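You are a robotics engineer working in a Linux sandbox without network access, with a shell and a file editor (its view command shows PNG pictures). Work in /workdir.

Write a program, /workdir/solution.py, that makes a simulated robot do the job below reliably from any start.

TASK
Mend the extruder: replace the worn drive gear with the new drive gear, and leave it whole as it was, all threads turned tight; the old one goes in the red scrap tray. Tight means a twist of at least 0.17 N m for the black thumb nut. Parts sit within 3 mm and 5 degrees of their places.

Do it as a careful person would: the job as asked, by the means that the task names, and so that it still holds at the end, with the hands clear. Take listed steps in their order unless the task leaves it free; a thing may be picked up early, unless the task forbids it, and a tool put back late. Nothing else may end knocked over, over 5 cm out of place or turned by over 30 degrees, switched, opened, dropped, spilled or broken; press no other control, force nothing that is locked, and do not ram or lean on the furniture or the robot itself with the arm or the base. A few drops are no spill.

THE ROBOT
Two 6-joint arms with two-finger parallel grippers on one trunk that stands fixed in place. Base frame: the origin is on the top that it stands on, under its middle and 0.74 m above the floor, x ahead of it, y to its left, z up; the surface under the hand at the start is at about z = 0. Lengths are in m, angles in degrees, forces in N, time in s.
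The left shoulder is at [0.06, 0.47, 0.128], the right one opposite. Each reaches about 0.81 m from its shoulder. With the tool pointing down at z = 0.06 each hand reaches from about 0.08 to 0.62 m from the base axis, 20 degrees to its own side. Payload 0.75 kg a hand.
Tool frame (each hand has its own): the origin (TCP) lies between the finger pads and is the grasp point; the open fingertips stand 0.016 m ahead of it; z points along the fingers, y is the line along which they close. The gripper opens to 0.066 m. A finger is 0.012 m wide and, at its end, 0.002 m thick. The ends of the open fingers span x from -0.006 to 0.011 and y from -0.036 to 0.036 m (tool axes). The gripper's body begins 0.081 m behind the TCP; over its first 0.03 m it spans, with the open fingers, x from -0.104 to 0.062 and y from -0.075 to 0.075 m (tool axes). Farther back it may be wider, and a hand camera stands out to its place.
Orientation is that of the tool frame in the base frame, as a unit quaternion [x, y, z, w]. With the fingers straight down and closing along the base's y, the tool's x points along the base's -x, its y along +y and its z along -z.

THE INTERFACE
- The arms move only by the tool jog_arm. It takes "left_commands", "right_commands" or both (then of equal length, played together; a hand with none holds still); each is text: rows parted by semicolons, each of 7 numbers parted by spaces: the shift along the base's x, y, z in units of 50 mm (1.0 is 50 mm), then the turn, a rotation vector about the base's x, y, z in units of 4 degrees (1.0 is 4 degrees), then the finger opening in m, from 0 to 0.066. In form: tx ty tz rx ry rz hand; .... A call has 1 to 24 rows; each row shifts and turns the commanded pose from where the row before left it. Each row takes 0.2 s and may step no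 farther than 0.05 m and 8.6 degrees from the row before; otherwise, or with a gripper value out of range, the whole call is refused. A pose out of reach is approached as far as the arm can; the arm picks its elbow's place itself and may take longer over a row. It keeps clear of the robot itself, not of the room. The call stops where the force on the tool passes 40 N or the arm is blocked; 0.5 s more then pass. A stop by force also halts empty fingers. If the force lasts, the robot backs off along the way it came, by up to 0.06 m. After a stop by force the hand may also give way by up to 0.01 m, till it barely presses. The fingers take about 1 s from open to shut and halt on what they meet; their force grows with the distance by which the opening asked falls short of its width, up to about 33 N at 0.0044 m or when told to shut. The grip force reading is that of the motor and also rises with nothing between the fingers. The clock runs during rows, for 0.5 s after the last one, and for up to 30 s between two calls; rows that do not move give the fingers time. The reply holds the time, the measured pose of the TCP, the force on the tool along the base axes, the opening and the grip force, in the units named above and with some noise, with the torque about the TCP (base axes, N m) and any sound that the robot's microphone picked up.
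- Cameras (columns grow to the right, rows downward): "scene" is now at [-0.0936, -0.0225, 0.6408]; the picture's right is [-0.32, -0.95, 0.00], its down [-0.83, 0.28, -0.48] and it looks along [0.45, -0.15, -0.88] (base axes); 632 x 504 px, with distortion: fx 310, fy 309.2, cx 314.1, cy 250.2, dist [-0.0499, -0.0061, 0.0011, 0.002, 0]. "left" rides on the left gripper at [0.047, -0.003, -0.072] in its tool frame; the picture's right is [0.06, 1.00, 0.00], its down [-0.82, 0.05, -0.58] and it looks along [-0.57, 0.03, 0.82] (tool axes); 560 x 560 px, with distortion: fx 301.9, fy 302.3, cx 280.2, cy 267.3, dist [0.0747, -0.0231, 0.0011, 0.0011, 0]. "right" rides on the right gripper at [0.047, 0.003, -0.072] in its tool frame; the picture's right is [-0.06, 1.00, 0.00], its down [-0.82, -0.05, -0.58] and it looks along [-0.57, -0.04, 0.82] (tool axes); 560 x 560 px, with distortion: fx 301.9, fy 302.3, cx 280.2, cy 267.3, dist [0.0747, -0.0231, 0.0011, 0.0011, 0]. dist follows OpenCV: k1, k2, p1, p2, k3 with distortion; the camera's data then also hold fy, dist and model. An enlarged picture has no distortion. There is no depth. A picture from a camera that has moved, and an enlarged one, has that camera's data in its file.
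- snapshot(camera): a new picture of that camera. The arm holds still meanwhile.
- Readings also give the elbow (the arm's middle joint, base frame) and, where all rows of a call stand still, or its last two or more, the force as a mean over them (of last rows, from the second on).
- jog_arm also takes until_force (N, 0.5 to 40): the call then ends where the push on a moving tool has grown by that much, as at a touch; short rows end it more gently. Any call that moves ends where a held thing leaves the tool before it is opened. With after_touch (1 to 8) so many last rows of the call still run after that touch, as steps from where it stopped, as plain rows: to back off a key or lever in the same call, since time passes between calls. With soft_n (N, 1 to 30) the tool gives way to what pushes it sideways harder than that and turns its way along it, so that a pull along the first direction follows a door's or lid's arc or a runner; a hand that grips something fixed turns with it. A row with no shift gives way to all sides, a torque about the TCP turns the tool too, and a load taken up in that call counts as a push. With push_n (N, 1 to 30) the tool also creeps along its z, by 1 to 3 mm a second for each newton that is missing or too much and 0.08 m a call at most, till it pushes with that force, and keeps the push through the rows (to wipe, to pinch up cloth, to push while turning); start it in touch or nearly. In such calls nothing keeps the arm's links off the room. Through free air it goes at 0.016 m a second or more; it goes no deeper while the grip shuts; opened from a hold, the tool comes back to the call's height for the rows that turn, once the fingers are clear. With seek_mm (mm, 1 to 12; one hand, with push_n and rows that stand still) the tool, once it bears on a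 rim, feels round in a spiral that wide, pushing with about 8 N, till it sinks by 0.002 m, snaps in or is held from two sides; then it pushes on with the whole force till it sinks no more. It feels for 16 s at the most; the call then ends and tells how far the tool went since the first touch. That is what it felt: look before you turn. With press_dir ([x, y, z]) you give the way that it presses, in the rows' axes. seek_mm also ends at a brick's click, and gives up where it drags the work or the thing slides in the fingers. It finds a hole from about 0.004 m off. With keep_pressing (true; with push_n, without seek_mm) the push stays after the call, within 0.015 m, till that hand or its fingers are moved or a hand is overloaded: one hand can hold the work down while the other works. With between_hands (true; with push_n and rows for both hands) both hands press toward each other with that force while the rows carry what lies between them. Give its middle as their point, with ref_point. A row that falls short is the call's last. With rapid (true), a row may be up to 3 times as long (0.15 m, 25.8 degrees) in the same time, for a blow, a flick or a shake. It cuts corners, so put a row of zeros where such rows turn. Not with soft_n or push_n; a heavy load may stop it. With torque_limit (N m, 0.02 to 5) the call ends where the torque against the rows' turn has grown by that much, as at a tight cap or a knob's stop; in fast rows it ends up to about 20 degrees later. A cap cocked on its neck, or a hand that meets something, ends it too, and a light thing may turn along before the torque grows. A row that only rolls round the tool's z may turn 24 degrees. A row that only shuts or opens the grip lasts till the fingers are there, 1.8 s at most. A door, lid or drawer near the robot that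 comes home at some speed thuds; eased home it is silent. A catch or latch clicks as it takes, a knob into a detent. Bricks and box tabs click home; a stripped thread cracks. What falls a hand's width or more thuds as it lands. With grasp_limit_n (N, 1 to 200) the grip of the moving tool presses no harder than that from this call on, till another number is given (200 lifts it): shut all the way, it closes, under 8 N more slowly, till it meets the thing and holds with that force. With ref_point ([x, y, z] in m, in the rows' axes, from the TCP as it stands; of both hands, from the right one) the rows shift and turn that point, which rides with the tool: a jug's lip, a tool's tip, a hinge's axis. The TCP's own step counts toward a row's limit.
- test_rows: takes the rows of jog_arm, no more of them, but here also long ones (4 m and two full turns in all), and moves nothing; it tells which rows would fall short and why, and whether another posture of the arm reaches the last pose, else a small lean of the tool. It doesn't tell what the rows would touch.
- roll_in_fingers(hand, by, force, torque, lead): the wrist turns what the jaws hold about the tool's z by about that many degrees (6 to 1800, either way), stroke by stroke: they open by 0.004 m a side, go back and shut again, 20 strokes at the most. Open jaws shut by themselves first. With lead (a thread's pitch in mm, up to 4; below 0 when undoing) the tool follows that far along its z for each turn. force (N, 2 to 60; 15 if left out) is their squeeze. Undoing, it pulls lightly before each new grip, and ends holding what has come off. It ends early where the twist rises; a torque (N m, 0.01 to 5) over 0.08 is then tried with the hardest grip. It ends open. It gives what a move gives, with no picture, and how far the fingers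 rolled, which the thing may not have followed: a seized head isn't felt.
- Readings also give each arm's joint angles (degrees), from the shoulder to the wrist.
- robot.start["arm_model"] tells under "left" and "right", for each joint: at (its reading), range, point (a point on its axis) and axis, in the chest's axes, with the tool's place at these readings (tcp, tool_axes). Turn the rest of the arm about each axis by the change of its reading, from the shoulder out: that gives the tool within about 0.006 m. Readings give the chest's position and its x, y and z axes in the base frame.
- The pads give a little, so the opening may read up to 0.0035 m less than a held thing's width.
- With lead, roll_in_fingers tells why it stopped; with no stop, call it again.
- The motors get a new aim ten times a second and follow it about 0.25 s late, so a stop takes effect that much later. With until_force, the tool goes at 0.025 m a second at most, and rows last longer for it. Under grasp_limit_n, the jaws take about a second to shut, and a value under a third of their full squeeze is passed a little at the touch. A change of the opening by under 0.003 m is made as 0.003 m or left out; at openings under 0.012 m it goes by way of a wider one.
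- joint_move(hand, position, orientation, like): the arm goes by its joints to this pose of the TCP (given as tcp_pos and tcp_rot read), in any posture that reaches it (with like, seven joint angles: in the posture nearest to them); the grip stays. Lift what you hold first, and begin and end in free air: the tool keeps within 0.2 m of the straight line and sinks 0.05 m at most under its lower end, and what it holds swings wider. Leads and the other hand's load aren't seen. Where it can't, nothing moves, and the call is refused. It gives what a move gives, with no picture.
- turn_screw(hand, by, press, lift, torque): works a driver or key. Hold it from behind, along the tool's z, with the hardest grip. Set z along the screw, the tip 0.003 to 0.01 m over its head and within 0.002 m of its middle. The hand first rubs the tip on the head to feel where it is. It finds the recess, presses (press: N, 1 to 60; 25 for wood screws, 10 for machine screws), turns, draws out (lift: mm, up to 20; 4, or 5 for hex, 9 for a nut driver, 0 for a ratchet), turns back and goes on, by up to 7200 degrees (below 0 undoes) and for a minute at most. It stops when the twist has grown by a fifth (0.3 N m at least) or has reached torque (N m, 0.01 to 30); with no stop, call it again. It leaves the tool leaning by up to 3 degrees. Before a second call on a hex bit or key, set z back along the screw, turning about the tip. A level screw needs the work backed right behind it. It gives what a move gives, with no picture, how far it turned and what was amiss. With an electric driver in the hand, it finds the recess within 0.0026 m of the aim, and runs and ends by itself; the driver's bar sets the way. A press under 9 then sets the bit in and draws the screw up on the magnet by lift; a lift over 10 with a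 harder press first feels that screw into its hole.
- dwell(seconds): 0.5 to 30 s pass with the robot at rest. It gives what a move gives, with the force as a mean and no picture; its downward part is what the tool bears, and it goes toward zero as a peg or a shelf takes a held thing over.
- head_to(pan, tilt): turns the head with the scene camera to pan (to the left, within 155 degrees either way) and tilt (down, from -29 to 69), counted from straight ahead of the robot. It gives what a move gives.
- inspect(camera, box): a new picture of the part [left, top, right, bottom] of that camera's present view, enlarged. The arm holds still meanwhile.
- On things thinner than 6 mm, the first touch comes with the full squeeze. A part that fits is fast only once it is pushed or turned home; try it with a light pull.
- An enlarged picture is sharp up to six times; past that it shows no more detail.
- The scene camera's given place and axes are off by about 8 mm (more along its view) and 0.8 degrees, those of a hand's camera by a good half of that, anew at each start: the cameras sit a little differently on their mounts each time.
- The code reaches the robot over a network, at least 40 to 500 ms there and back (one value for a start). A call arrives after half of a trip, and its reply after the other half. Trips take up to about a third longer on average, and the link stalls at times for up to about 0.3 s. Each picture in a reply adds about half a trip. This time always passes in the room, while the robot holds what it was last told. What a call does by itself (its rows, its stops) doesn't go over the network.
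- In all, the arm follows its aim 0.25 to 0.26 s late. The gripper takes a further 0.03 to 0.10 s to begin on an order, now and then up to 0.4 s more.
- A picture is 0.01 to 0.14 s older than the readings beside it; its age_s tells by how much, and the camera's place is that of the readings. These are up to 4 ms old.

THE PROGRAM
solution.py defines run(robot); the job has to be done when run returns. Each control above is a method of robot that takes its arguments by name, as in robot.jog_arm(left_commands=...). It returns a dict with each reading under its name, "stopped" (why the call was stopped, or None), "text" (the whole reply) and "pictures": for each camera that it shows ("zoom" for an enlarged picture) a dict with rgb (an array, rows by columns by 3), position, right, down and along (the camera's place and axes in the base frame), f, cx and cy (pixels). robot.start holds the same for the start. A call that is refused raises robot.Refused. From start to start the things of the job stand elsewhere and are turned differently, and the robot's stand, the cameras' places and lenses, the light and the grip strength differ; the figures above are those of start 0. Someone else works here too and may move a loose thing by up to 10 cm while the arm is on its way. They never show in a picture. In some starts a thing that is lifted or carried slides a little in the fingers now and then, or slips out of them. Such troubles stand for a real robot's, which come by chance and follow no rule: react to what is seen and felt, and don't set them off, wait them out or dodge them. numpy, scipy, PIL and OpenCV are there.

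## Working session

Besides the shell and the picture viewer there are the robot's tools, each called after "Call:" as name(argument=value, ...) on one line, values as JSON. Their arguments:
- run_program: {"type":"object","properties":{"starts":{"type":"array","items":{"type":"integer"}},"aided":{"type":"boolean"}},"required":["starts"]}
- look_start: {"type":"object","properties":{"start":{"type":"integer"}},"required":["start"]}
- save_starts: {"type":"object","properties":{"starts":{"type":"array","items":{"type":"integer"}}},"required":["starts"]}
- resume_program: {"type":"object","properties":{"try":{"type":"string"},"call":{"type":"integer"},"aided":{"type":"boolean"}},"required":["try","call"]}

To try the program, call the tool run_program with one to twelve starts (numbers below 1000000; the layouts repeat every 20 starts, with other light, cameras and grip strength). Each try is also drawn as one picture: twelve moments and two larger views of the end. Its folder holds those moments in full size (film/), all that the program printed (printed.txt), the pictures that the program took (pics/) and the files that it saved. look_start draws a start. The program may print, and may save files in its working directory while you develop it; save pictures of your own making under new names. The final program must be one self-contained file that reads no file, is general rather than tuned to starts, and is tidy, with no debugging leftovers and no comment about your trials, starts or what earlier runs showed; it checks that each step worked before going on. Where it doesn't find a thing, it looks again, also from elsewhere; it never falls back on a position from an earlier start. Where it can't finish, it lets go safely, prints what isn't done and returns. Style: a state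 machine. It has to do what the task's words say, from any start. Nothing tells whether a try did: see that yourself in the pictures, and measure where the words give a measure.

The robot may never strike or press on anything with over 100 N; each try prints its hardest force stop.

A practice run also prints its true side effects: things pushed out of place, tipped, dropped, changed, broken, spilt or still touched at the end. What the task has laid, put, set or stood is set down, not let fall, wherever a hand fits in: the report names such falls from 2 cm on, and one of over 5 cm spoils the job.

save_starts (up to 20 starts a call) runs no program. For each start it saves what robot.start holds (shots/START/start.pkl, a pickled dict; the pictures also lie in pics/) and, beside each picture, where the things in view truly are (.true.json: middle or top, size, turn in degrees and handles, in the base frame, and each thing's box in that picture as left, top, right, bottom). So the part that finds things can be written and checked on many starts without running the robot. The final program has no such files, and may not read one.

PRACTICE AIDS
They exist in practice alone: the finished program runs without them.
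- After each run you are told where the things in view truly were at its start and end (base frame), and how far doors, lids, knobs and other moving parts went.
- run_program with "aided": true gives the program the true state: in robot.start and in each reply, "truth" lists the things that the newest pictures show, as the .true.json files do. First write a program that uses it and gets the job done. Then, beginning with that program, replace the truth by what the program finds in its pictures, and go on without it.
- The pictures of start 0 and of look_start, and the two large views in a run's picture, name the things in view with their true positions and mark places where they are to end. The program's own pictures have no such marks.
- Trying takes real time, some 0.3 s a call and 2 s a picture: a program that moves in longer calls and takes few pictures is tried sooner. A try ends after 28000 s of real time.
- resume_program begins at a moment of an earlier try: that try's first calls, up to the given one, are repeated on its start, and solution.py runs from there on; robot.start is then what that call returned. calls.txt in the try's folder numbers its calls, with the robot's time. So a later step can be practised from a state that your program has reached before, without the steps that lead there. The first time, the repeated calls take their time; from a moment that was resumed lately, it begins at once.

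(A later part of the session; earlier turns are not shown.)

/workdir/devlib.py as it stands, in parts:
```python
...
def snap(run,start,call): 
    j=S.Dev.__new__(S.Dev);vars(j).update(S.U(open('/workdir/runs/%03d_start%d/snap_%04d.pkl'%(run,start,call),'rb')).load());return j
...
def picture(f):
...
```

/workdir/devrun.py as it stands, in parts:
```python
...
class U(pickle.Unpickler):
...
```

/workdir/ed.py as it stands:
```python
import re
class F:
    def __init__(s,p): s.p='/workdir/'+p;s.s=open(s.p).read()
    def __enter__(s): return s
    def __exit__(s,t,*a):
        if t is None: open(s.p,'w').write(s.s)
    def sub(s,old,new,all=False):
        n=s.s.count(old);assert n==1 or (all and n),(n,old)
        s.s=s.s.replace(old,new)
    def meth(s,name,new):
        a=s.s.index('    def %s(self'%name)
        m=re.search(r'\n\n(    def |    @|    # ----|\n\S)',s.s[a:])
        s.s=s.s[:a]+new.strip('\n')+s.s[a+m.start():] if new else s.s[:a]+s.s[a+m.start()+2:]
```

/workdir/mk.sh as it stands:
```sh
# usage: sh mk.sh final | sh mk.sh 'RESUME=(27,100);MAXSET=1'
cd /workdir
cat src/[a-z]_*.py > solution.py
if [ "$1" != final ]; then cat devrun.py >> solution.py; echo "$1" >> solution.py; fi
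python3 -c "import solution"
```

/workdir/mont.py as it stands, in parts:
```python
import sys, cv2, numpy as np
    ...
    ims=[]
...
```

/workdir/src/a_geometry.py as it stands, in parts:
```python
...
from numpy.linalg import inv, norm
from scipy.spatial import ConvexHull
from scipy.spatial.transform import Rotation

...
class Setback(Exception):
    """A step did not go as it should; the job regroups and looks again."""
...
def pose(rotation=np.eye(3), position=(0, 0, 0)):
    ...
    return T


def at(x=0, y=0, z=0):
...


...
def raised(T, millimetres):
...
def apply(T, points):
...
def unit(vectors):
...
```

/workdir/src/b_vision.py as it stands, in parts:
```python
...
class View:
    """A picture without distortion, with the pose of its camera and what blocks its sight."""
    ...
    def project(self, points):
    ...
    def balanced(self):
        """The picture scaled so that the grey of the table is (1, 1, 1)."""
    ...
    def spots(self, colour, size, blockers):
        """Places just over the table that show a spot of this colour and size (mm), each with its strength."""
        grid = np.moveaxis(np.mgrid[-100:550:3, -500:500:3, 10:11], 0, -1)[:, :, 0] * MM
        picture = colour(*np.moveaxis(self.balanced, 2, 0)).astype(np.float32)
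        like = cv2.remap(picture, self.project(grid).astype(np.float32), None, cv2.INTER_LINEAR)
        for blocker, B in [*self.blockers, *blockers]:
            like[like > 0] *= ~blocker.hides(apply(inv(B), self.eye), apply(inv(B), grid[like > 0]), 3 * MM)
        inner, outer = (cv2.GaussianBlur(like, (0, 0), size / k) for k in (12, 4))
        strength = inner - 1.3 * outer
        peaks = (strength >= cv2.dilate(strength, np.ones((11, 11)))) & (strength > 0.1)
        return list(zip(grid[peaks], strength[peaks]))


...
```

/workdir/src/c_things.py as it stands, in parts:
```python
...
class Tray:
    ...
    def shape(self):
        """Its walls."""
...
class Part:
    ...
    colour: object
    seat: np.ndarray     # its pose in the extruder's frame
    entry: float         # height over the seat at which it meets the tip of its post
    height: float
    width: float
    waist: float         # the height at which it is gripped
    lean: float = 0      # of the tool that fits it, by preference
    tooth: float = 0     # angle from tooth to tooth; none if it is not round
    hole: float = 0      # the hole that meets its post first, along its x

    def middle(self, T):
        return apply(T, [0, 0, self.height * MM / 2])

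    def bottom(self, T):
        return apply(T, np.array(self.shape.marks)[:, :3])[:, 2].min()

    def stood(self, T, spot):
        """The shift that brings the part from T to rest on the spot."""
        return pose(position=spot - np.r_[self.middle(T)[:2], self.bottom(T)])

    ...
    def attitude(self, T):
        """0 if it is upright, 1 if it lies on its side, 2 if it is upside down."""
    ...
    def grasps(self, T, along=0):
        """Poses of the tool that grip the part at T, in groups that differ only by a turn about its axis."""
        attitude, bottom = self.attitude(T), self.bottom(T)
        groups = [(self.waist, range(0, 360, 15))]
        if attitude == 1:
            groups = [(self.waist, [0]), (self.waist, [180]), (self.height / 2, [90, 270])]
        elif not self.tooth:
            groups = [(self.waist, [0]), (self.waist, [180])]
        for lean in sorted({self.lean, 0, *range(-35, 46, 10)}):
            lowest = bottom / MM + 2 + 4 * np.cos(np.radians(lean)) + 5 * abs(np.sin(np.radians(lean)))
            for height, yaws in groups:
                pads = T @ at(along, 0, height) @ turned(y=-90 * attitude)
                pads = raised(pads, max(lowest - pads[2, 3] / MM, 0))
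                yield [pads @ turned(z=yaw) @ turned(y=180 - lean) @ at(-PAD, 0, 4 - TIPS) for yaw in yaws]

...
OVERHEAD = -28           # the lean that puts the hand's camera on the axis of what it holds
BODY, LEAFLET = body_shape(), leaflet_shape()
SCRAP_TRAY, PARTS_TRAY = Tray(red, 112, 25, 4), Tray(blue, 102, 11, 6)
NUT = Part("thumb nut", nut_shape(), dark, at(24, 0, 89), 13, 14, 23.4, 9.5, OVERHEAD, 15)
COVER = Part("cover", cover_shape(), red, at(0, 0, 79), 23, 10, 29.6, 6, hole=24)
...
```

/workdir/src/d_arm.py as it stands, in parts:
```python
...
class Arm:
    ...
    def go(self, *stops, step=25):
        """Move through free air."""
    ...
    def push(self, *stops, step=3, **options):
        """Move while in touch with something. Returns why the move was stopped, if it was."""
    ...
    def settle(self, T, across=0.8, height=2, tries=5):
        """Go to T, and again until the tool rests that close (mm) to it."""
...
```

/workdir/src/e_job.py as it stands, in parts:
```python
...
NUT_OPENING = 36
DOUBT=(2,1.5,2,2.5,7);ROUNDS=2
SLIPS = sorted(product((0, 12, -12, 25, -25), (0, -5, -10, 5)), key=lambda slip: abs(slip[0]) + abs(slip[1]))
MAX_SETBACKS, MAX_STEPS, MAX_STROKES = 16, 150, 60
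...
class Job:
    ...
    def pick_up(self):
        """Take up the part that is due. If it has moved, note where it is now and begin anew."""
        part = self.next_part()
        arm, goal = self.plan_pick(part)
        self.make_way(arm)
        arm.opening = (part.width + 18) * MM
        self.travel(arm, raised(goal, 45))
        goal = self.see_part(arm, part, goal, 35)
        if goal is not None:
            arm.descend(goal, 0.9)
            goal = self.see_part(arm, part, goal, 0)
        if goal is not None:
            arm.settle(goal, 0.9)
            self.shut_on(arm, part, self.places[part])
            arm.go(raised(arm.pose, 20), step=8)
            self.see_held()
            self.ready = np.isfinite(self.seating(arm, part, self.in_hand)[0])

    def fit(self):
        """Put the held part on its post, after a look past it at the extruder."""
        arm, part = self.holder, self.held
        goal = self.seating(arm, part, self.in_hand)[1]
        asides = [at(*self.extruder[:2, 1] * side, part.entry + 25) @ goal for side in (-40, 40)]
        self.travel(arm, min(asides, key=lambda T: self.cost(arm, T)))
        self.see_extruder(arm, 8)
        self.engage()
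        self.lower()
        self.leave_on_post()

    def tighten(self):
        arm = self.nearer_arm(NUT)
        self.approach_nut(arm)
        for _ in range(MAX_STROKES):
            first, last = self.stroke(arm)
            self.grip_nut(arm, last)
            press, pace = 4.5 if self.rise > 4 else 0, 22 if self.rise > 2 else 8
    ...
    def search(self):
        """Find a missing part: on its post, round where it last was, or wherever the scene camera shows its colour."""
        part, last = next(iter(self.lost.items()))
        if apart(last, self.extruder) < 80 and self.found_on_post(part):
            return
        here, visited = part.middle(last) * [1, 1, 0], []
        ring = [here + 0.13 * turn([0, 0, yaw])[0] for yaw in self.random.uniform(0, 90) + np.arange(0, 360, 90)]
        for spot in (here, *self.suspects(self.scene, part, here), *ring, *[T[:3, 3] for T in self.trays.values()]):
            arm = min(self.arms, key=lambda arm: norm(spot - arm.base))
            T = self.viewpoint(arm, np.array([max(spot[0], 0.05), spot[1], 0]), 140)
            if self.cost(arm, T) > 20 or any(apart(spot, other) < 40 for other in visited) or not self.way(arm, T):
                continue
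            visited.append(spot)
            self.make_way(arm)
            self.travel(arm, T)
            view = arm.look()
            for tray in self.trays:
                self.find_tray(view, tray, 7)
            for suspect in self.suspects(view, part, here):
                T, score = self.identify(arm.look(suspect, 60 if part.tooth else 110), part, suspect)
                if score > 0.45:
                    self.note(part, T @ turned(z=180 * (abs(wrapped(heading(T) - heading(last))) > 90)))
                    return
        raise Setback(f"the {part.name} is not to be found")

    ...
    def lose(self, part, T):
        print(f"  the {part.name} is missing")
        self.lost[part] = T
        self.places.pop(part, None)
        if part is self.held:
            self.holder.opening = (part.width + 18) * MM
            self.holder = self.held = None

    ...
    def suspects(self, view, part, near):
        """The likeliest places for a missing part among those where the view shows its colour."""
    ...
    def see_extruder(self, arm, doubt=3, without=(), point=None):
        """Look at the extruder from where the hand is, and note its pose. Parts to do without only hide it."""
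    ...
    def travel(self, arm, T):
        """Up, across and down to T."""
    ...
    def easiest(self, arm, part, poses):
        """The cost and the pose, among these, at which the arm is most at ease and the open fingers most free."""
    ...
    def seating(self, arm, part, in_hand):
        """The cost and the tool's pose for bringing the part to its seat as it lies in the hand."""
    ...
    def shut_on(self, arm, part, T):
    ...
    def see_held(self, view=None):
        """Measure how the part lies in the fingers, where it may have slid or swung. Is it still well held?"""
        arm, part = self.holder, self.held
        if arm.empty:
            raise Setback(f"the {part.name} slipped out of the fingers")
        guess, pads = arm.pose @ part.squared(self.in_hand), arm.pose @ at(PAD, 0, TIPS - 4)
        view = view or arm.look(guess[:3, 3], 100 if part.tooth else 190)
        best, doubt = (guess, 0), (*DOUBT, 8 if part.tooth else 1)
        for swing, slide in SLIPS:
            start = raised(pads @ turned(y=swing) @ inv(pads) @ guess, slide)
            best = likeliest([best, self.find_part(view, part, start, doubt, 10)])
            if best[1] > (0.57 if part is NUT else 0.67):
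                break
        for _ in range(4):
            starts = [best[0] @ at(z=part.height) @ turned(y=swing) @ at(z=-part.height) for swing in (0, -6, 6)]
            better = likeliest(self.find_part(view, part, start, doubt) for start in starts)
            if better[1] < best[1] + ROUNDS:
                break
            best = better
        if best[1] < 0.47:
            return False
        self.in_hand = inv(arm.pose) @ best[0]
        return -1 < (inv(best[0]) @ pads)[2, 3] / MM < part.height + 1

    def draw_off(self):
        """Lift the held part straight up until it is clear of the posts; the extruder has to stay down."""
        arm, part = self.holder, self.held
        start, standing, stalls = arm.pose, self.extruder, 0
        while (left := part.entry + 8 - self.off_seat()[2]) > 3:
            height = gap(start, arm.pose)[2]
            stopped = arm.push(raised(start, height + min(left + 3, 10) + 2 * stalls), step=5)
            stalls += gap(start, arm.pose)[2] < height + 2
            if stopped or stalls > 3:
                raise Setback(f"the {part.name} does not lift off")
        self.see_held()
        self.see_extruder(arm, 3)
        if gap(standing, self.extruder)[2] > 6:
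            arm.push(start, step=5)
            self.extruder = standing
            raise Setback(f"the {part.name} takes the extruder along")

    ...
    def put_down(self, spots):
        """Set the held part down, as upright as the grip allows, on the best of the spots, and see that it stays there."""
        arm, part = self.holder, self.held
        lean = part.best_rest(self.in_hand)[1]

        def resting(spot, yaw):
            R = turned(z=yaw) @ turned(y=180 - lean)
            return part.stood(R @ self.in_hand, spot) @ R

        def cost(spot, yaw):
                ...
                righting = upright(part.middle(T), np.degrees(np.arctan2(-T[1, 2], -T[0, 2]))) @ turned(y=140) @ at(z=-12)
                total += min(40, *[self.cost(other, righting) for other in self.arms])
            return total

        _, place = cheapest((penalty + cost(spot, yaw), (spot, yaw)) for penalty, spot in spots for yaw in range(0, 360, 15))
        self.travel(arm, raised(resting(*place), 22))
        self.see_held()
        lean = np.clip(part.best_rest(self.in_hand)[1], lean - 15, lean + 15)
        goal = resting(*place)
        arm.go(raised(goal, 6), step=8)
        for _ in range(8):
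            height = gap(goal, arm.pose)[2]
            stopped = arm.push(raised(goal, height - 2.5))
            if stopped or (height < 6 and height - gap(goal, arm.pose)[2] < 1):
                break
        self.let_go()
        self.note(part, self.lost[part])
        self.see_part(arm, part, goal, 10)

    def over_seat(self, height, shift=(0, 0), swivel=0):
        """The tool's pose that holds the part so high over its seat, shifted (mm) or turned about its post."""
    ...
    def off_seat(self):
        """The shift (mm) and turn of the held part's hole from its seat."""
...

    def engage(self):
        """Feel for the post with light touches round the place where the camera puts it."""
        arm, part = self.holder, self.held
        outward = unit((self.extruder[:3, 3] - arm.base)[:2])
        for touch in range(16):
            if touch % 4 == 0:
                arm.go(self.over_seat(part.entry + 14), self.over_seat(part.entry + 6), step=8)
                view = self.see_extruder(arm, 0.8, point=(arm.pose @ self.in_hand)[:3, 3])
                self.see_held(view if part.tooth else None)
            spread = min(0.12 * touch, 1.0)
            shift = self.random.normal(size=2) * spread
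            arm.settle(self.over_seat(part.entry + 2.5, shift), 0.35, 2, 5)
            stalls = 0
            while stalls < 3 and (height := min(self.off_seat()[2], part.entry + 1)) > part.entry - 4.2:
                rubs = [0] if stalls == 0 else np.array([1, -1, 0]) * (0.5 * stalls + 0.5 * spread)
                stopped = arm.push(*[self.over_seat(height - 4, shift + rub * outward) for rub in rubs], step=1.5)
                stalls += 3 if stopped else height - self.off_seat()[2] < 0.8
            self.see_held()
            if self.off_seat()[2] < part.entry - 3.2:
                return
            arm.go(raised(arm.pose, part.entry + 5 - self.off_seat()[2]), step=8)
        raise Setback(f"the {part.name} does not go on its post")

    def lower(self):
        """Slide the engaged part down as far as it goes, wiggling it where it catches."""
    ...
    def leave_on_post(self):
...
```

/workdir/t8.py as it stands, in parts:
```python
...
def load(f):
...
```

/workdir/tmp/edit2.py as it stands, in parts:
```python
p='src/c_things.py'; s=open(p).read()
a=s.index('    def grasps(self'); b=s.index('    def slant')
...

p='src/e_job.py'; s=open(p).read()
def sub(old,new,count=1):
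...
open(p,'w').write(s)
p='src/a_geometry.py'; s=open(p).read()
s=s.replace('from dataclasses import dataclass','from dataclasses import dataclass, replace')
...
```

```bash
cd /workdir && python3 - <<'E'
from ed import F
with F('src/e_job.py') as f:
    f.sub("DOUBT=(2,1.5,2,2.5,7);ROUNDS=2\n","")
    f.sub("(*DOUBT, 8 if","(1.5, 1.5, 2, 2.5, 5, 8 if")
    f.sub("best[1] + ROUNDS","best[1] + 0.018")
    f.sub("if best[1] > (0.57 if part is NUT else 0.67):","if best[1] > part.good:")
    f.sub("if best[1] < 0.47:","if best[1] < part.good - 0.15:")
    f.sub('''            arm.settle(goal, 0.9)
            self.shut_on(arm, part, self.places[part])
            arm.go(raised(arm.pose, 20), step=8)
            self.see_held()
            self.ready = np.isfinite(self.seating(arm, part, self.in_hand)[0])
''','''            spot = part.foot(self.places[part])
            arm.settle(goal, 0.9)
            self.shut_on(arm, part, self.places[part])
            arm.go(raised(arm.pose, 20), step=8)
            self.ready = self.see_held()
            if not self.ready:
                self.set_down(part.stood(arm.pose @ self.in_hand, spot) @ arm.pose)
''')
    f.meth('fit','''
    def fit(self):
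        """Put the held part on its post, after a look past it at the extruder. If the grip does not allow it, park it."""
        arm, part = self.holder, self.held
        cost, goal = self.seating(arm, part, self.in_hand)
        self.ready = np.isfinite(cost)
        if self.ready:
            asides = [at(*self.extruder[:2, 1] * side, part.entry + 25) @ goal for side in (-40, 40)]
            self.travel(arm, min(asides, key=lambda T: self.cost(arm, T)))
            self.review_grip()
        if self.ready:
            self.see_extruder(arm, 8)
            self.engage()
        if self.ready:
            self.lower()
            self.leave_on_post()
''')
    f.sub('''    def draw_off(self):''','''    def review_grip(self, view=None):
        self.ready = self.see_held(view) and np.isfinite(self.easiest(self.holder, self.held, [self.over_seat(0)])[0])
        return self.ready

    def draw_off(self):''')
    f.sub('''        goal = resting(*place)
        arm.go(raised(goal, 6), step=8)
''','''        self.set_down(resting(*place))

    def set_down(self, goal):
        """Lower the tool towards the goal until the part bears on something, let go, and see that it stays there."""
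        arm, part = self.holder, self.held
        arm.go(raised(goal, 6), step=8)
''')
    f.sub("on the best of the spots, and see that it stays there.","on the best of the spots.")
    f.meth('engage','''
    def engage(self):
        """Feel for the post with light touches round the place where the camera puts it, as long as the grip is good."""
        arm, part = self.holder, self.held
        outward = unit((self.extruder[:3, 3] - arm.base)[:2])
        for touch in range(16):
            if touch % 4 == 0:
                arm.go(self.over_seat(part.entry + 14), self.over_seat(part.entry + 6), step=8)
                view = self.see_extruder(arm, 0.8, point=(arm.pose @ self.in_hand)[:3, 3])
                if not self.review_grip(view if part.tooth else None):
                    return
            spread = min(0.12 * touch, 1.0)
            shift = self.random.normal(size=2) * spread
            arm.settle(self.over_seat(part.entry + 2.5, shift), 0.35, 2, 5)
            stalls = 0
            while stalls < 3 and (height := min(self.off_seat()[2], part.entry + 1)) > part.entry - 4.2:
                rubs = [0] if stalls == 0 else np.array([1, -1, 0]) * (0.5 * stalls + 0.5 * spread)
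                stopped = arm.push(*[self.over_seat(height - 4, shift + rub * outward) for rub in rubs], step=1.5)
                stalls += 3 if stopped else height - self.off_seat()[2] < 0.8
            if not self.review_grip() or self.off_seat()[2] < part.entry - 3.2:
                return
            arm.go(raised(arm.pose, part.entry + 5 - self.off_seat()[2]), step=8)
        raise Setback(f"the {part.name} does not go on its post")
''')
with F('src/c_things.py') as f:
    f.sub('''    hole: float = 0      # the hole that meets its post first, along its x
''','''    hole: float = 0      # the hole that meets its post first, along its x
    good: float = 0.67   # the score of a good fit
''')
    f.sub('''    def bottom(self, T):
        return apply(T, np.array(self.shape.marks)[:, :3])[:, 2].min()
''','''    def foot(self, T):
        """The point under its middle, as low as its lowest edge."""
        return np.r_[self.middle(T)[:2], apply(T, np.array(self.shape.marks)[:, :3])[:, 2].min()]
''')
    f.sub("pose(position=spot - np.r_[self.middle(T)[:2], self.bottom(T)])","pose(position=spot - self.foot(T))")
    f.sub("self.attitude(T), self.bottom(T)","self.attitude(T), self.foot(T)[2]")
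    f.sub("9.5, OVERHEAD, 15)","9.5, OVERHEAD, 15, good=0.57)")
E
grep -n "bottom" src/*.py; for s in 13 16; do echo "## $s"; awk '/LOST/{p=1} p{print} /== pick_up/{if(p&&c++>0)p=0}' runs/045_start$s/log.txt | grep -v '^ *[0-9]* *[0-9]*    ' | cut -c1-190 | head -60; done
```

```text
src/c_things.py:154:        attitude, bottom = self.attitude(T), self.foot(T)[2]
src/c_things.py:161:            lowest = bottom / MM + 2 + 4 * np.cos(np.radians(lean)) + 5 * abs(np.sin(np.radians(lean)))
## 13
 281   487 LOST thumb nut [202.92 -97.67   2.13 -93.51   1.36] ([0.151, -0.119, 0.007], 128.0, 0)
 281   487 == search 
 281   487  suspects [[212.0, -191.0], [326.0, -26.0], [392.0, -41.0], [227.0, -242.0]] ([0.151, -0.119, 0.007], 128.0, 0)
 284   494  tray red False [ 280.07 -212.13    0.     19.66    0.  ] ([0.284, -0.205, 0.013], -69.0, 0)
 284   494  tray blue True [295.15 142.43   0.     2.28   0.  ] ([0.29, 0.155, 0.006], -87.0, 0)
 284   494  suspects [[209.0, -38.0], [257.0, 88.0], [224.0, -134.0], [278.0, -26.0]] ([0.151, -0.119, 0.007], 128.0, 0)
 285   494  identify thumb nut 0.00 [197.49 -35.78  14.01  -0.71   0.7    0.  ] ([0.151, -0.119, 0.007], 128.0, 0)
 286   494  identify thumb nut 0.24 [252.8   94.18  14.01  -0.01  -0.01   1.  ] ([0.151, -0.119, 0.007], 128.0, 0)
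 287   494  identify thumb nut 0.02 [ 217.07 -133.58   12.89    0.13    0.99    0.02] ([0.151, -0.119, 0.007], 128.0, 0)
 288   494  identify thumb nut 0.23 [281.89 -36.59   9.65   0.95  -0.29   0.15] ([0.151, -0.119, 0.007], 128.0, 0)
 291   508  tray red False [ 280.07 -212.13    0.     19.66    0.  ] ([0.284, -0.205, 0.013], -69.0, 0)
 291   508  tray blue False [295.15 142.43   0.     2.28   0.  ] ([0.29, 0.155, 0.006], -87.0, 0)
 291   508  suspects [[149.0, -125.0], [278.0, -74.0], [344.0, -89.0], [284.0, 82.0]] ([0.151, -0.119, 0.007], 128.0, 0)
 292   508  identify thumb nut 0.82 [ 149.78 -122.66    5.63    0.      0.01    1.  ] ([0.151, -0.119, 0.007], 128.0, 0)
 292   508 == pick_up 
 292   508  plan right [ 147.7  -114.07   17.  ] [ 0.11 -0.46 -0.88] [ 82.27  30.85  92.52  -8.89  81.57 -18.39]
 295   519  part thumb nut 0.80 [ 1.33 -0.97 -0.88  0.09 -0.02 -0.35] ([0.151, -0.119, 0.007], 128.0, 0)
 298   523  part thumb nut 0.85 [ 0.01  0.93  2.34  0.11 -0.65 -0.3 ] ([0.151, -0.119, 0.007], 128.0, 0)
 300   526  shut thumb nut 23.70 [-0.35 -0.01 20.22] [ 82.41  30.75  92.5   -9.31  81.64 -17.81]
 302   528  part thumb nut 0.82 [ 0.15 -0.14  0.21 -0.42 -0.67 -0.27] ([0.151, -0.12, 0.025], 128.0, 0)
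 302   528  held 0.82 [-0.1  -0.12 20.12] [ 0.46  0.01 -0.89] w 23.70
 302   528 == fit thumb nut
 306   542  locate 0.76 [-0.08  0.67 -0.1   0.58  1.04  0.23]
 308   545  locate 0.78 [ 0.14 -0.49 -0.05 -0.12 -0.5  -0.2 ]
 308   545  part thumb nut 0.80 [ 0.14 -0.13  2.57 -0.48  0.08  0.14] ([0.331, -0.024, 0.115], -78.0, 1)
 308   545  held 0.80 [ 0.99  0.07 17.8 ] [ 0.47  0.01 -0.88] w 23.70
 319   563  part thumb nut 0.76 [-0.1  -0.07 -1.24  0.24 -0.01 -1.99] ([0.328, -0.027, 0.102], -80.0, 0)
 319   563  held 0.76 [ 0.33 -0.02 18.84] [ 0.47  0.01 -0.88] w 23.70
 319   563  ENGAGED thumb nut [-0.14 -0.59  7.79 -0.   -0.3  -0.  ]
 320   565  lowered thumb nut [-0.1  -0.41  7.8   0.51 -0.6  -0.01]
 326   577  locate 0.73 [ 0.19 -0.23 -0.24 -0.02 -0.37  0.07]
 326   577  height thumb nut 7.40 ([0.328, -0.027, 0.102], -80.0, 0)
 326   577 == tighten 
 328   580  locate 0.75 [-0.19 -0.33  1.82 -0.8   0.48 -0.11]
 328   580  height thumb nut 5.42 ([0.328, -0.027, 0.102], -80.0, 0)
 330   582  locate 0.76 [ 0.52  0.11 -0.28  0.08 -0.17  0.05]
 334   588  locate 0.77 [ 0.14  0.17  0.7  -0.07  0.24 -0.07]
 334   588  height thumb nut 6.44 ([0.328, -0.027, 0.102], -80.0, 0)
 335   590  grip 22.70 6.44 [-0.35  0.   22.43] [ 333.43  -10.83    1.11 -102.18    0.59] ([0.333, -0.003, 0.051], -101.0, 0)
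 341   601  locate 0.78 [ 0.34 -0.36  0.24  0.03  0.04 -0.31]
 341   601  height thumb nut 5.61 ([0.328, -0.027, 0.101], -18.0, 0)
 347   609  grip 23.70 5.61 [ 0.97  0.   23.09] [ 333.7   -11.14    1.35 -102.49    0.61] ([0.333, -0.004, 0.051], -101.0, 0)
 353   621  locate 0.77 [-0.28  0.42  0.03  0.06 -0.05  0.  ]
 353   621  height thumb nut 4.79 ([0.328, -0.027, 0.1], 45.0, 0)
 358   628  grip 23.70 4.79 [-0.24  0.   22.29] [ 333.49  -10.63    1.37 -102.49    0.54] ([0.333, -0.004, 0.051], -101.0, 0)
 364   640  locate 0.77 [ 0.19 -0.12 -0.15 -0.03 -0.03  0.02]
 364   640  height thumb nut 4.03 ([0.328, -0.027, 0.099], 106.0, 0)
 365   641  grip 23.00 4.03 [ 0.07  0.   22.71] [ 333.72  -10.79    1.22 -102.47    0.52] ([0.333, -0.004, 0.051], -101.0, 0)
 371   653  locate 0.78 [-0.04 -0.01 -0.05  0.04  0.02 -0.03]
 371   653  height thumb nut 3.15 ([0.328, -0.027, 0.098], 163.0, 0)
 373   656  grip 23.70 3.15 [ 0.84  0.   20.04] [ 333.66  -10.75    1.17 -102.49    0.52] ([0.333, -0.004, 0.051], -101.0, 0)
 379   668  locate 0.77 [ 0.07 -0.39 -0.42 -0.12  0.02 -0.05]
 379   668  height thumb nut 2.24 ([0.328, -0.027, 0.097], -131.0, 0)
 381   671  grip 23.70 2.24 [ 0.43  0.   20.83] [ 333.71  -11.3     0.75 -102.54    0.6 ] ([0.333, -0.004, 0.051], -101.0, 0)
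 387   683  locate 0.77 [-0.    0.49  0.59  0.1  -0.01 -0.  ]
 387   683  height thumb nut 1.45 ([0.328, -0.027, 0.097], -69.0, 0)
 388   685  grip 23.40 1.45 [-0.18  0.   22.67] [ 333.71  -10.67    1.34 -102.54    0.53] ([0.333, -0.004, 0.051], -101.0, 0)
 395   703  locate 0.78 [-0.04 -0.47 -0.13 -0.06 -0.01 -0.1 ]
 395   703  height thumb nut 0.46 ([0.328, -0.027, 0.096], -13.0, 0)
 398   707  grip 23.40 0.46 [ 1.21  0.   22.33] [ 333.69  -11.22    1.21 -102.64    0.56] ([0.333, -0.004, 0.051], -101.0, 0)
## 16
 257   493 LOST thumb nut [ 219.76 -158.6    -0.18 -105.11    0.78] ([0.208, -0.244, 0.007], 119.0, 0)
 257   493 == search 
 257   493  suspects [[287.0, -209.0], [293.0, -251.0], [302.0, -284.0], [302.0, -68.0]] ([0.208, -0.244, 0.007], 119.0, 0)
 260   500  tray red False [ 351.78 -241.13    0.     11.6     0.  ] ([0.354, -0.241, 0.013], -79.0, 0)
 260   500  tray blue True [350.67 168.85   0.    85.17   0.  ] ([0.357, 0.181, 0.006], -95.0, 0)
 260   500  suspects [[227.0, -104.0], [230.0, -197.0], [287.0, -215.0], [293.0, -248.0]] ([0.208, -0.244, 0.007], 119.0, 0)
 261   500  identify thumb nut 0.01 [217.7  -99.39  15.25  -0.92   0.38   0.02] ([0.208, -0.244, 0.007], 119.0, 0)
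 262   500  identify thumb nut 0.01 [ 212.64 -197.84   12.03    0.26   -0.97   -0.01] ([0.208, -0.244, 0.007], 119.0, 0)
 263   500  identify thumb nut 0.15 [ 291.06 -211.97   15.23    1.      0.04    0.07] ([0.208, -0.244, 0.007], 119.0, 0)
 264   500  identify thumb nut 0.15 [ 298.12 -243.73   15.69    0.97    0.22    0.08] ([0.208, -0.244, 0.007], 119.0, 0)
 267   517  tray red False [ 351.78 -241.13    0.     11.6     0.  ] ([0.354, -0.241, 0.013], -79.0, 0)
 267   517  tray blue False [350.67 168.85   0.    85.17   0.  ] ([0.357, 0.181, 0.006], -95.0, 0)
 267   517  suspects [[320.0, -131.0], [317.0, -176.0], [374.0, -143.0], [293.0, -272.0]] ([0.208, -0.244, 0.007], 119.0, 0)
 268   517  identify thumb nut 0.10 [ 312.05 -131.02   26.53   -0.12    0.99    0.02] ([0.208, -0.244, 0.007], 119.0, 0)
 269   517  identify thumb nut 0.04 [ 320.43 -192.06   10.89   -0.2     0.97    0.13] ([0.208, -0.244, 0.007], 119.0, 0)
 270   517  identify thumb nut 0.16 [ 348.26 -143.14   15.28   -0.48   -0.87    0.09] ([0.208, -0.244, 0.007], 119.0, 0)
 271   517  identify thumb nut 0.05 [ 296.27 -259.4    13.32   -0.87    0.49   -0.01] ([0.208, -0.244, 0.007], 119.0, 0)
 274   537  tray red True [ 351.5  -242.09    0.     11.03    0.  ] ([0.354, -0.241, 0.013], -79.0, 0)
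 274   537  tray blue False [350.67 168.85   0.    85.17   0.  ] ([0.357, 0.181, 0.006], -95.0, 0)
 274   537  suspects [[209.0, -242.0], [392.0, -185.0], [368.0, -143.0], [341.0, -191.0]] ([0.208, -0.244, 0.007], 119.0, 0)
 275   537  identify thumb nut 0.58 [ 205.7  -245.11    8.9    -0.01    0.01    1.  ] ([0.208, -0.244, 0.007], 119.0, 0)
 275   537 == pick_up 
 275   537  plan right [ 211.02 -238.15   20.33] [-0.28 -0.38 -0.88] [ 55.98  18.07 113.86   0.15  76.89  -1.18]
 278   548  part thumb nut 0.81 [ 1.37 -0.34  2.59 -0.05  0.31  0.13] ([0.208, -0.244, 0.007], 119.0, 0)
 282   554  part thumb nut 0.81 [ 0.1   0.44 -1.    0.15  0.43  0.04] ([0.208, -0.244, 0.007], 119.0, 0)
 283   556  shut thumb nut 23.20 [-2.15  0.07 20.12] [ 55.65  18.   113.63   0.16  77.5   -1.29]
 285   558  part thumb nut 0.73 [-0.3  -0.04 -0.45 -0.17 -0.04  0.05] ([0.208, -0.244, 0.028], 119.0, 0)
 285   558  held 0.73 [-2.17  0.29 20.61] [ 0.47 -0.01 -0.88] w 23.20
 285   558 == fit thumb nut
 288   567  locate 0.73 [ 0.78 -1.53  0.55  0.21  0.82  1.14]
 290   571  locate 0.69 [ 0.32  0.78  0.58  0.13 -0.88 -1.  ]
 290   571  part thumb nut 0.81 [ 0.05 -0.07  0.08 -0.2  -0.37  2.01] ([0.353, -0.09, 0.108], -153.0, 1)
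 290   571  held 0.81 [-2.06  0.31 20.58] [ 0.46 -0.01 -0.89] w 23.00
 301   590  part thumb nut 0.82 [-0.22 -0.27 -0.03 -1.34  0.73  0.2 ] ([0.353, -0.091, 0.102], -153.0, 0)
 301   590  held 0.82 [-2.05  0.66 20.62] [ 0.45 -0.03 -0.89] w 22.90
 301   590  ENGAGED thumb nut [-0.89  0.1   7.38 -1.13  1.    0.  ]
 302   593  lowered thumb nut [-0.76  0.21  7.1  -0.37  0.06  0.  ]
 307   604  locate 0.77 [-1.14  0.72 -1.47 -0.33 -0.08 -0.06]
 307   604  height thumb nut 7.12 ([0.353, -0.091, 0.102], -153.0, 0)
 307   604 == tighten 
 309   607  locate 0.76 [ 0.1  -0.19  0.06 -0.06 -0.02 -0.05]
 309   607  height thumb nut 7.26 ([0.353, -0.091, 0.102], -153.0, 0)
 311   610  locate 0.74 [-0.15  0.14 -0.01  0.54  0.04  0.18]
 315   617  locate 0.71 [ 0.09 -0.36  1.19  0.2   0.38  0.49]
 315   617  height thumb nut 6.06 ([0.353, -0.091, 0.102], -153.0, 0)
 321   627  grip 23.60 6.06 [ 0.28  0.   23.46] [ 355.84  -67.38    1.11 -101.8     0.58] ([0.358, -0.068, 0.051], -103.0, 0)
 327   639  locate 0.71 [ 0.04 -0.01 -0.34  0.01 -0.03  0.09]
 327   639  height thumb nut 5.44 ([0.353, -0.091, 0.101], -94.0, 0)
 332   648  grip 22.90 5.44 [ 0.78  0.   22.17] [ 355.92  -67.36    0.77 -101.71    0.57] ([0.358, -0.068, 0.051], -103.0, 0)
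 338   660  locate 0.71 [ 0.07 -0.01  0.07 -0.09  0.11  0.09]
 338   660  height thumb nut 4.40 ([0.353, -0.091, 0.1], -31.0, 0)
 344   670  grip 23.80 4.40 [ 0.2   0.   23.11] [ 355.83  -67.51    0.84 -101.62    0.57] ([0.358, -0.068, 0.051], -103.0, 0)
 350   683  locate 0.70 [ 0.17  0.13 -0.13  0.07 -0.04 -0.3 ]
 350   683  height thumb nut 3.66 ([0.353, -0.091, 0.099], 32.0, 0)
 353   688  grip 23.80 3.66 [-0.26  0.   23.12] [ 356.06  -67.28    0.7  -101.92    0.59] ([0.358, -0.068, 0.051], -103.0, 0)
 359   701  locate 0.71 [-0.14  0.1   0.09 -0.   -0.02  0.2 ]
 359   701  height thumb nut 2.78 ([0.353, -0.091, 0.098], 93.0, 0)
 365   710  grip 23.20 2.78 [ 1.44  0.   22.76] [ 355.96  -67.19    0.8  -101.72    0.58] ([0.358, -0.068, 0.051], -103.0, 0)
 371   723  locate 0.70 [-0.11 -0.73 -0.1  -0.02 -0.02 -0.38]
 371   723  height thumb nut 1.93 ([0.353, -0.092, 0.097], 150.0, 0)
```

```bash
cd /workdir && python3 mont.py tmp/m.png 3 560 runs/045_start13/v0284_wide.jpg runs/045_start13/v0291_wide.jpg runs/045_start13/v0281_wide.jpg runs/045_start16/v0260_wide.jpg runs/045_start16/v0267_wide.jpg runs/045_start16/v0274_wide.jpg
```

```text
(no output)
```

View /workdir/tmp/m.png

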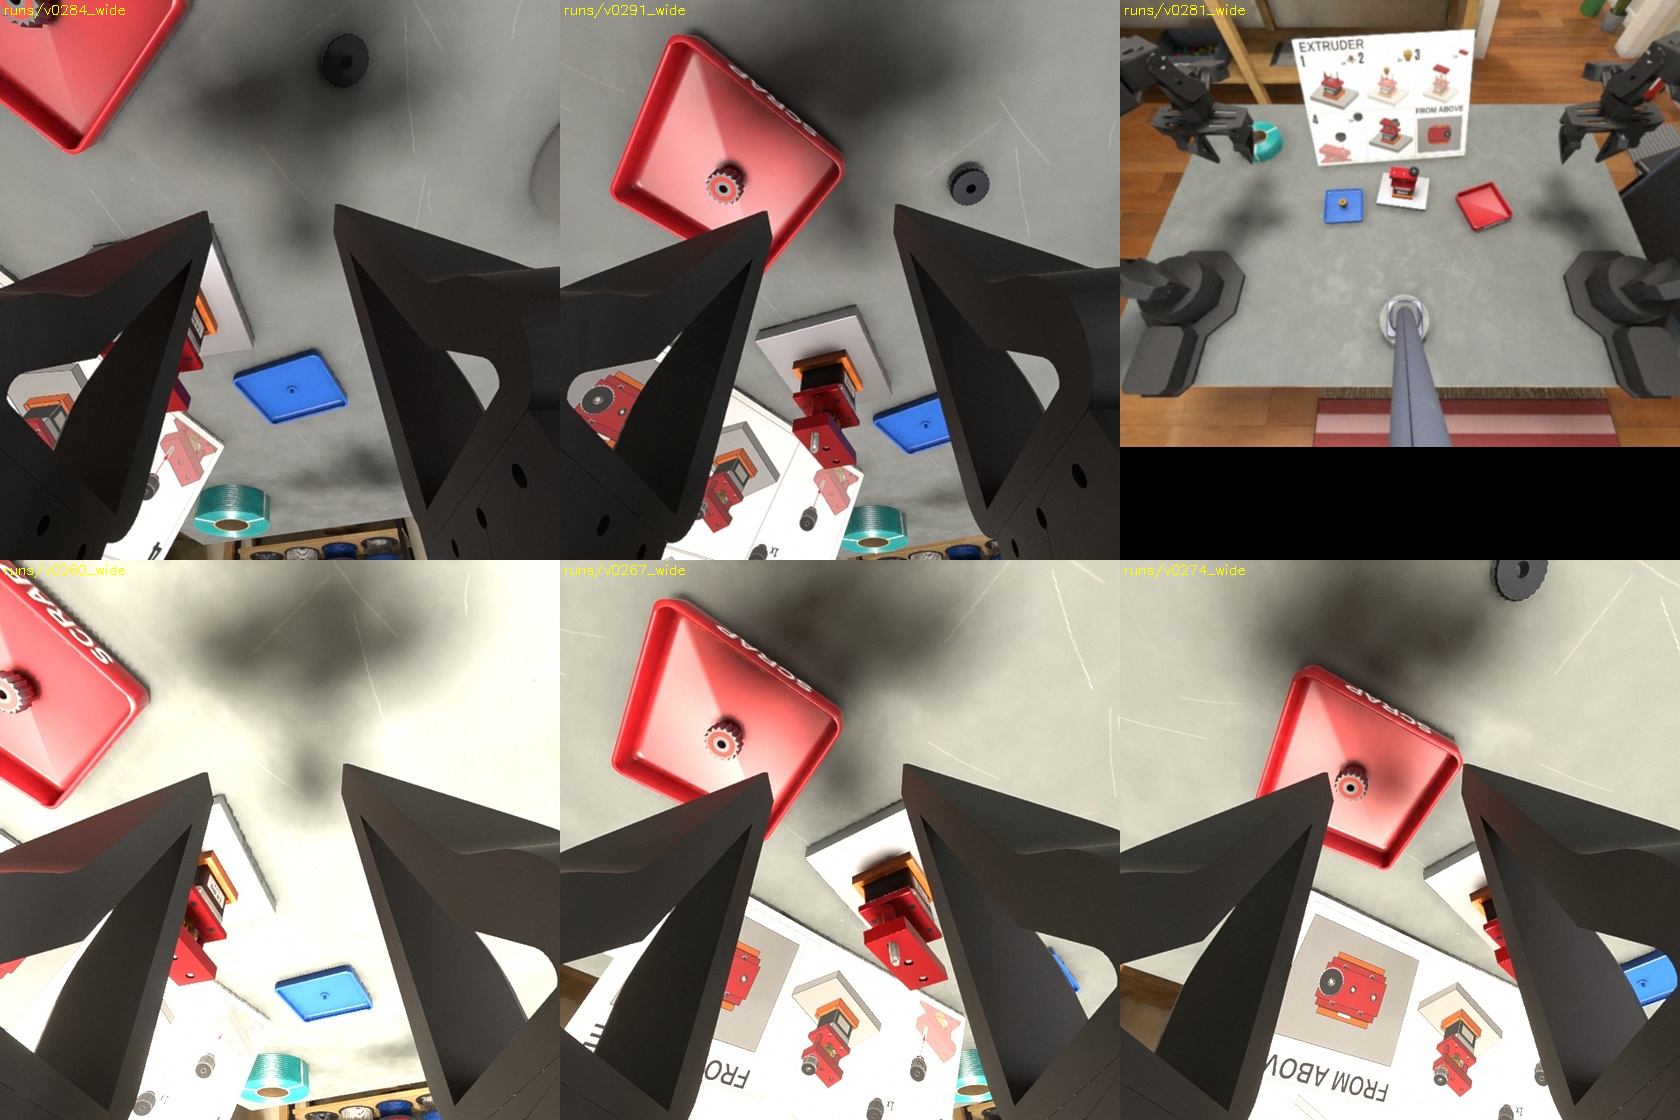

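```bash
cd /workdir && python3 - <<'E'
from ed import F
with F('src/b_vision.py') as f:
    f.sub('''        picture = colour(*np.moveaxis(self.balanced, 2, 0)).astype(np.float32)
        like = cv2.remap(picture, self.project(grid).astype(np.float32), None, cv2.INTER_LINEAR)
        for blocker, B in [*self.blockers, *blockers]:
''','''        pixels = self.project(grid).astype(np.float32)
        plan = cv2.remap(self.balanced.astype(np.float32), pixels, None, cv2.INTER_LINEAR, borderMode=cv2.BORDER_REPLICATE)
        light = np.minimum(median_filter(plan.max(axis=2), 19), 1)        # below one in shadows
        like = (colour(*np.moveaxis(plan, 2, 0) / light) * ((pixels >= 0) & (pixels < self.size)).all(axis=2)).astype(np.float32)
        for blocker, B in [*self.blockers, *blockers]:
''')
with F('src/a_geometry.py') as f:
    f.sub("from scipy.spatial import ConvexHull\n","from scipy.ndimage import median_filter\nfrom scipy.spatial import ConvexHull\n")
with F('src/e_job.py') as f:
    f.sub('''        self.lost[part] = T
        self.places.pop(part, None)
''','''        self.lost[part], self.surveyed = T, False
        self.places.pop(part, None)
''')
    f.sub("for spot in (here, *self.suspects(self.scene, part, here), *ring, *[T[:3, 3] for T in self.trays.values()]):",
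          "for spot in (*suspects[:1], here, *suspects[1:], *ring, *[T[:3, 3] for T in self.trays.values()]):")
    f.sub('''        ring = [here + 0.13''','''        suspects = self.suspects(self.scene, part, here)
        ring = [here + 0.13''')
E
sh mk.sh 'MAXSET=6'
cat > t11.py <<'E'
from devlib import *
import os,time
def pic_at(run,st,n):
    k=sum(1 for l in open('runs/%03d_start%d/texts.txt'%(run,st)) if l.startswith('#') and l.split()[1] in('inspect','snapshot') and int(l.split()[0][1:])<=n)
    fs=sorted((f for f in glob.glob('runs/%03d_start%d/pics/*.png'%(run,st)) if not f.split('/')[-1].startswith('000')),key=lambda f:int(f.split('/')[-1].split('_')[0]))
    return fs[k-1]
for run,st,ns,call,true in ((45,13,(284,291),281,(151,-119)),(45,16,(260,267,274),257,(208,-244))):
    j=snap(run,st,call)
    for n in ns:
        d=S.U(open('runs/%03d_start%d/id_%04d.pkl'%(run,st,n+1),'rb')).load()
        V=View(picture(pic_at(run,st,n)));V.pose=d['pose'];V.blockers=d['blockers'];t=time.time()
        print(true,[((p[:2]*1e3).round().tolist(),round(float(s),2)) for p,s in sorted(V.spots(dark,23.4,[(LEAFLET,j.leaflet)]),key=lambda x:-x[1])[:7]],time.time()-t)
E
python3 t11.py
```

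```text
(151, -119) [([152.0, -122.0], 0.53), ([200.0, 463.0], 0.44), ([74.0, 451.0], 0.41), ([257.0, 88.0], 0.28), ([323.0, 88.0], 0.26), ([281.0, -206.0], 0.2), ([317.0, -158.0], 0.16)] 0.37239551544189453
(151, -119) [([149.0, -125.0], 0.47), ([284.0, 358.0], 0.43), ([161.0, 379.0], 0.4), ([239.0, 499.0], 0.38), ([323.0, 85.0], 0.36), ([284.0, 82.0], 0.35), ([359.0, -8.0], 0.35)] 0.3510134220123291
(208, -244) [([347.0, -245.0], 0.35), ([407.0, -5.0], 0.27), ([311.0, 118.0], 0.26), ([374.0, 112.0], 0.24), ([365.0, -29.0], 0.19), ([287.0, -215.0], 0.19), ([230.0, -197.0], 0.18)] 0.3934640884399414
(208, -244) [([353.0, -68.0], 0.4), ([344.0, -245.0], 0.3), ([374.0, -32.0], 0.29), ([293.0, -263.0], 0.28), ([374.0, -143.0], 0.24), ([284.0, -215.0], 0.24), ([323.0, -131.0], 0.17)] 0.3815474510192871
(208, -244) [([344.0, -245.0], 0.35), ([392.0, -185.0], 0.33), ([371.0, -143.0], 0.26), ([203.0, -239.0], 0.22), ([305.0, -311.0], 0.21), ([341.0, -191.0], 0.2), ([293.0, -260.0], 0.19)] 0.3665919303894043
```

```bash
cd /workdir && sh mk.sh 'MAXSET=16;DROP=[("thumb nut","park"),("cover","park"),("worn gear","scrap"),("new gear","fit"),("cover","fit"),("thumb nut","fit")]'
```

```text
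(no output)
```

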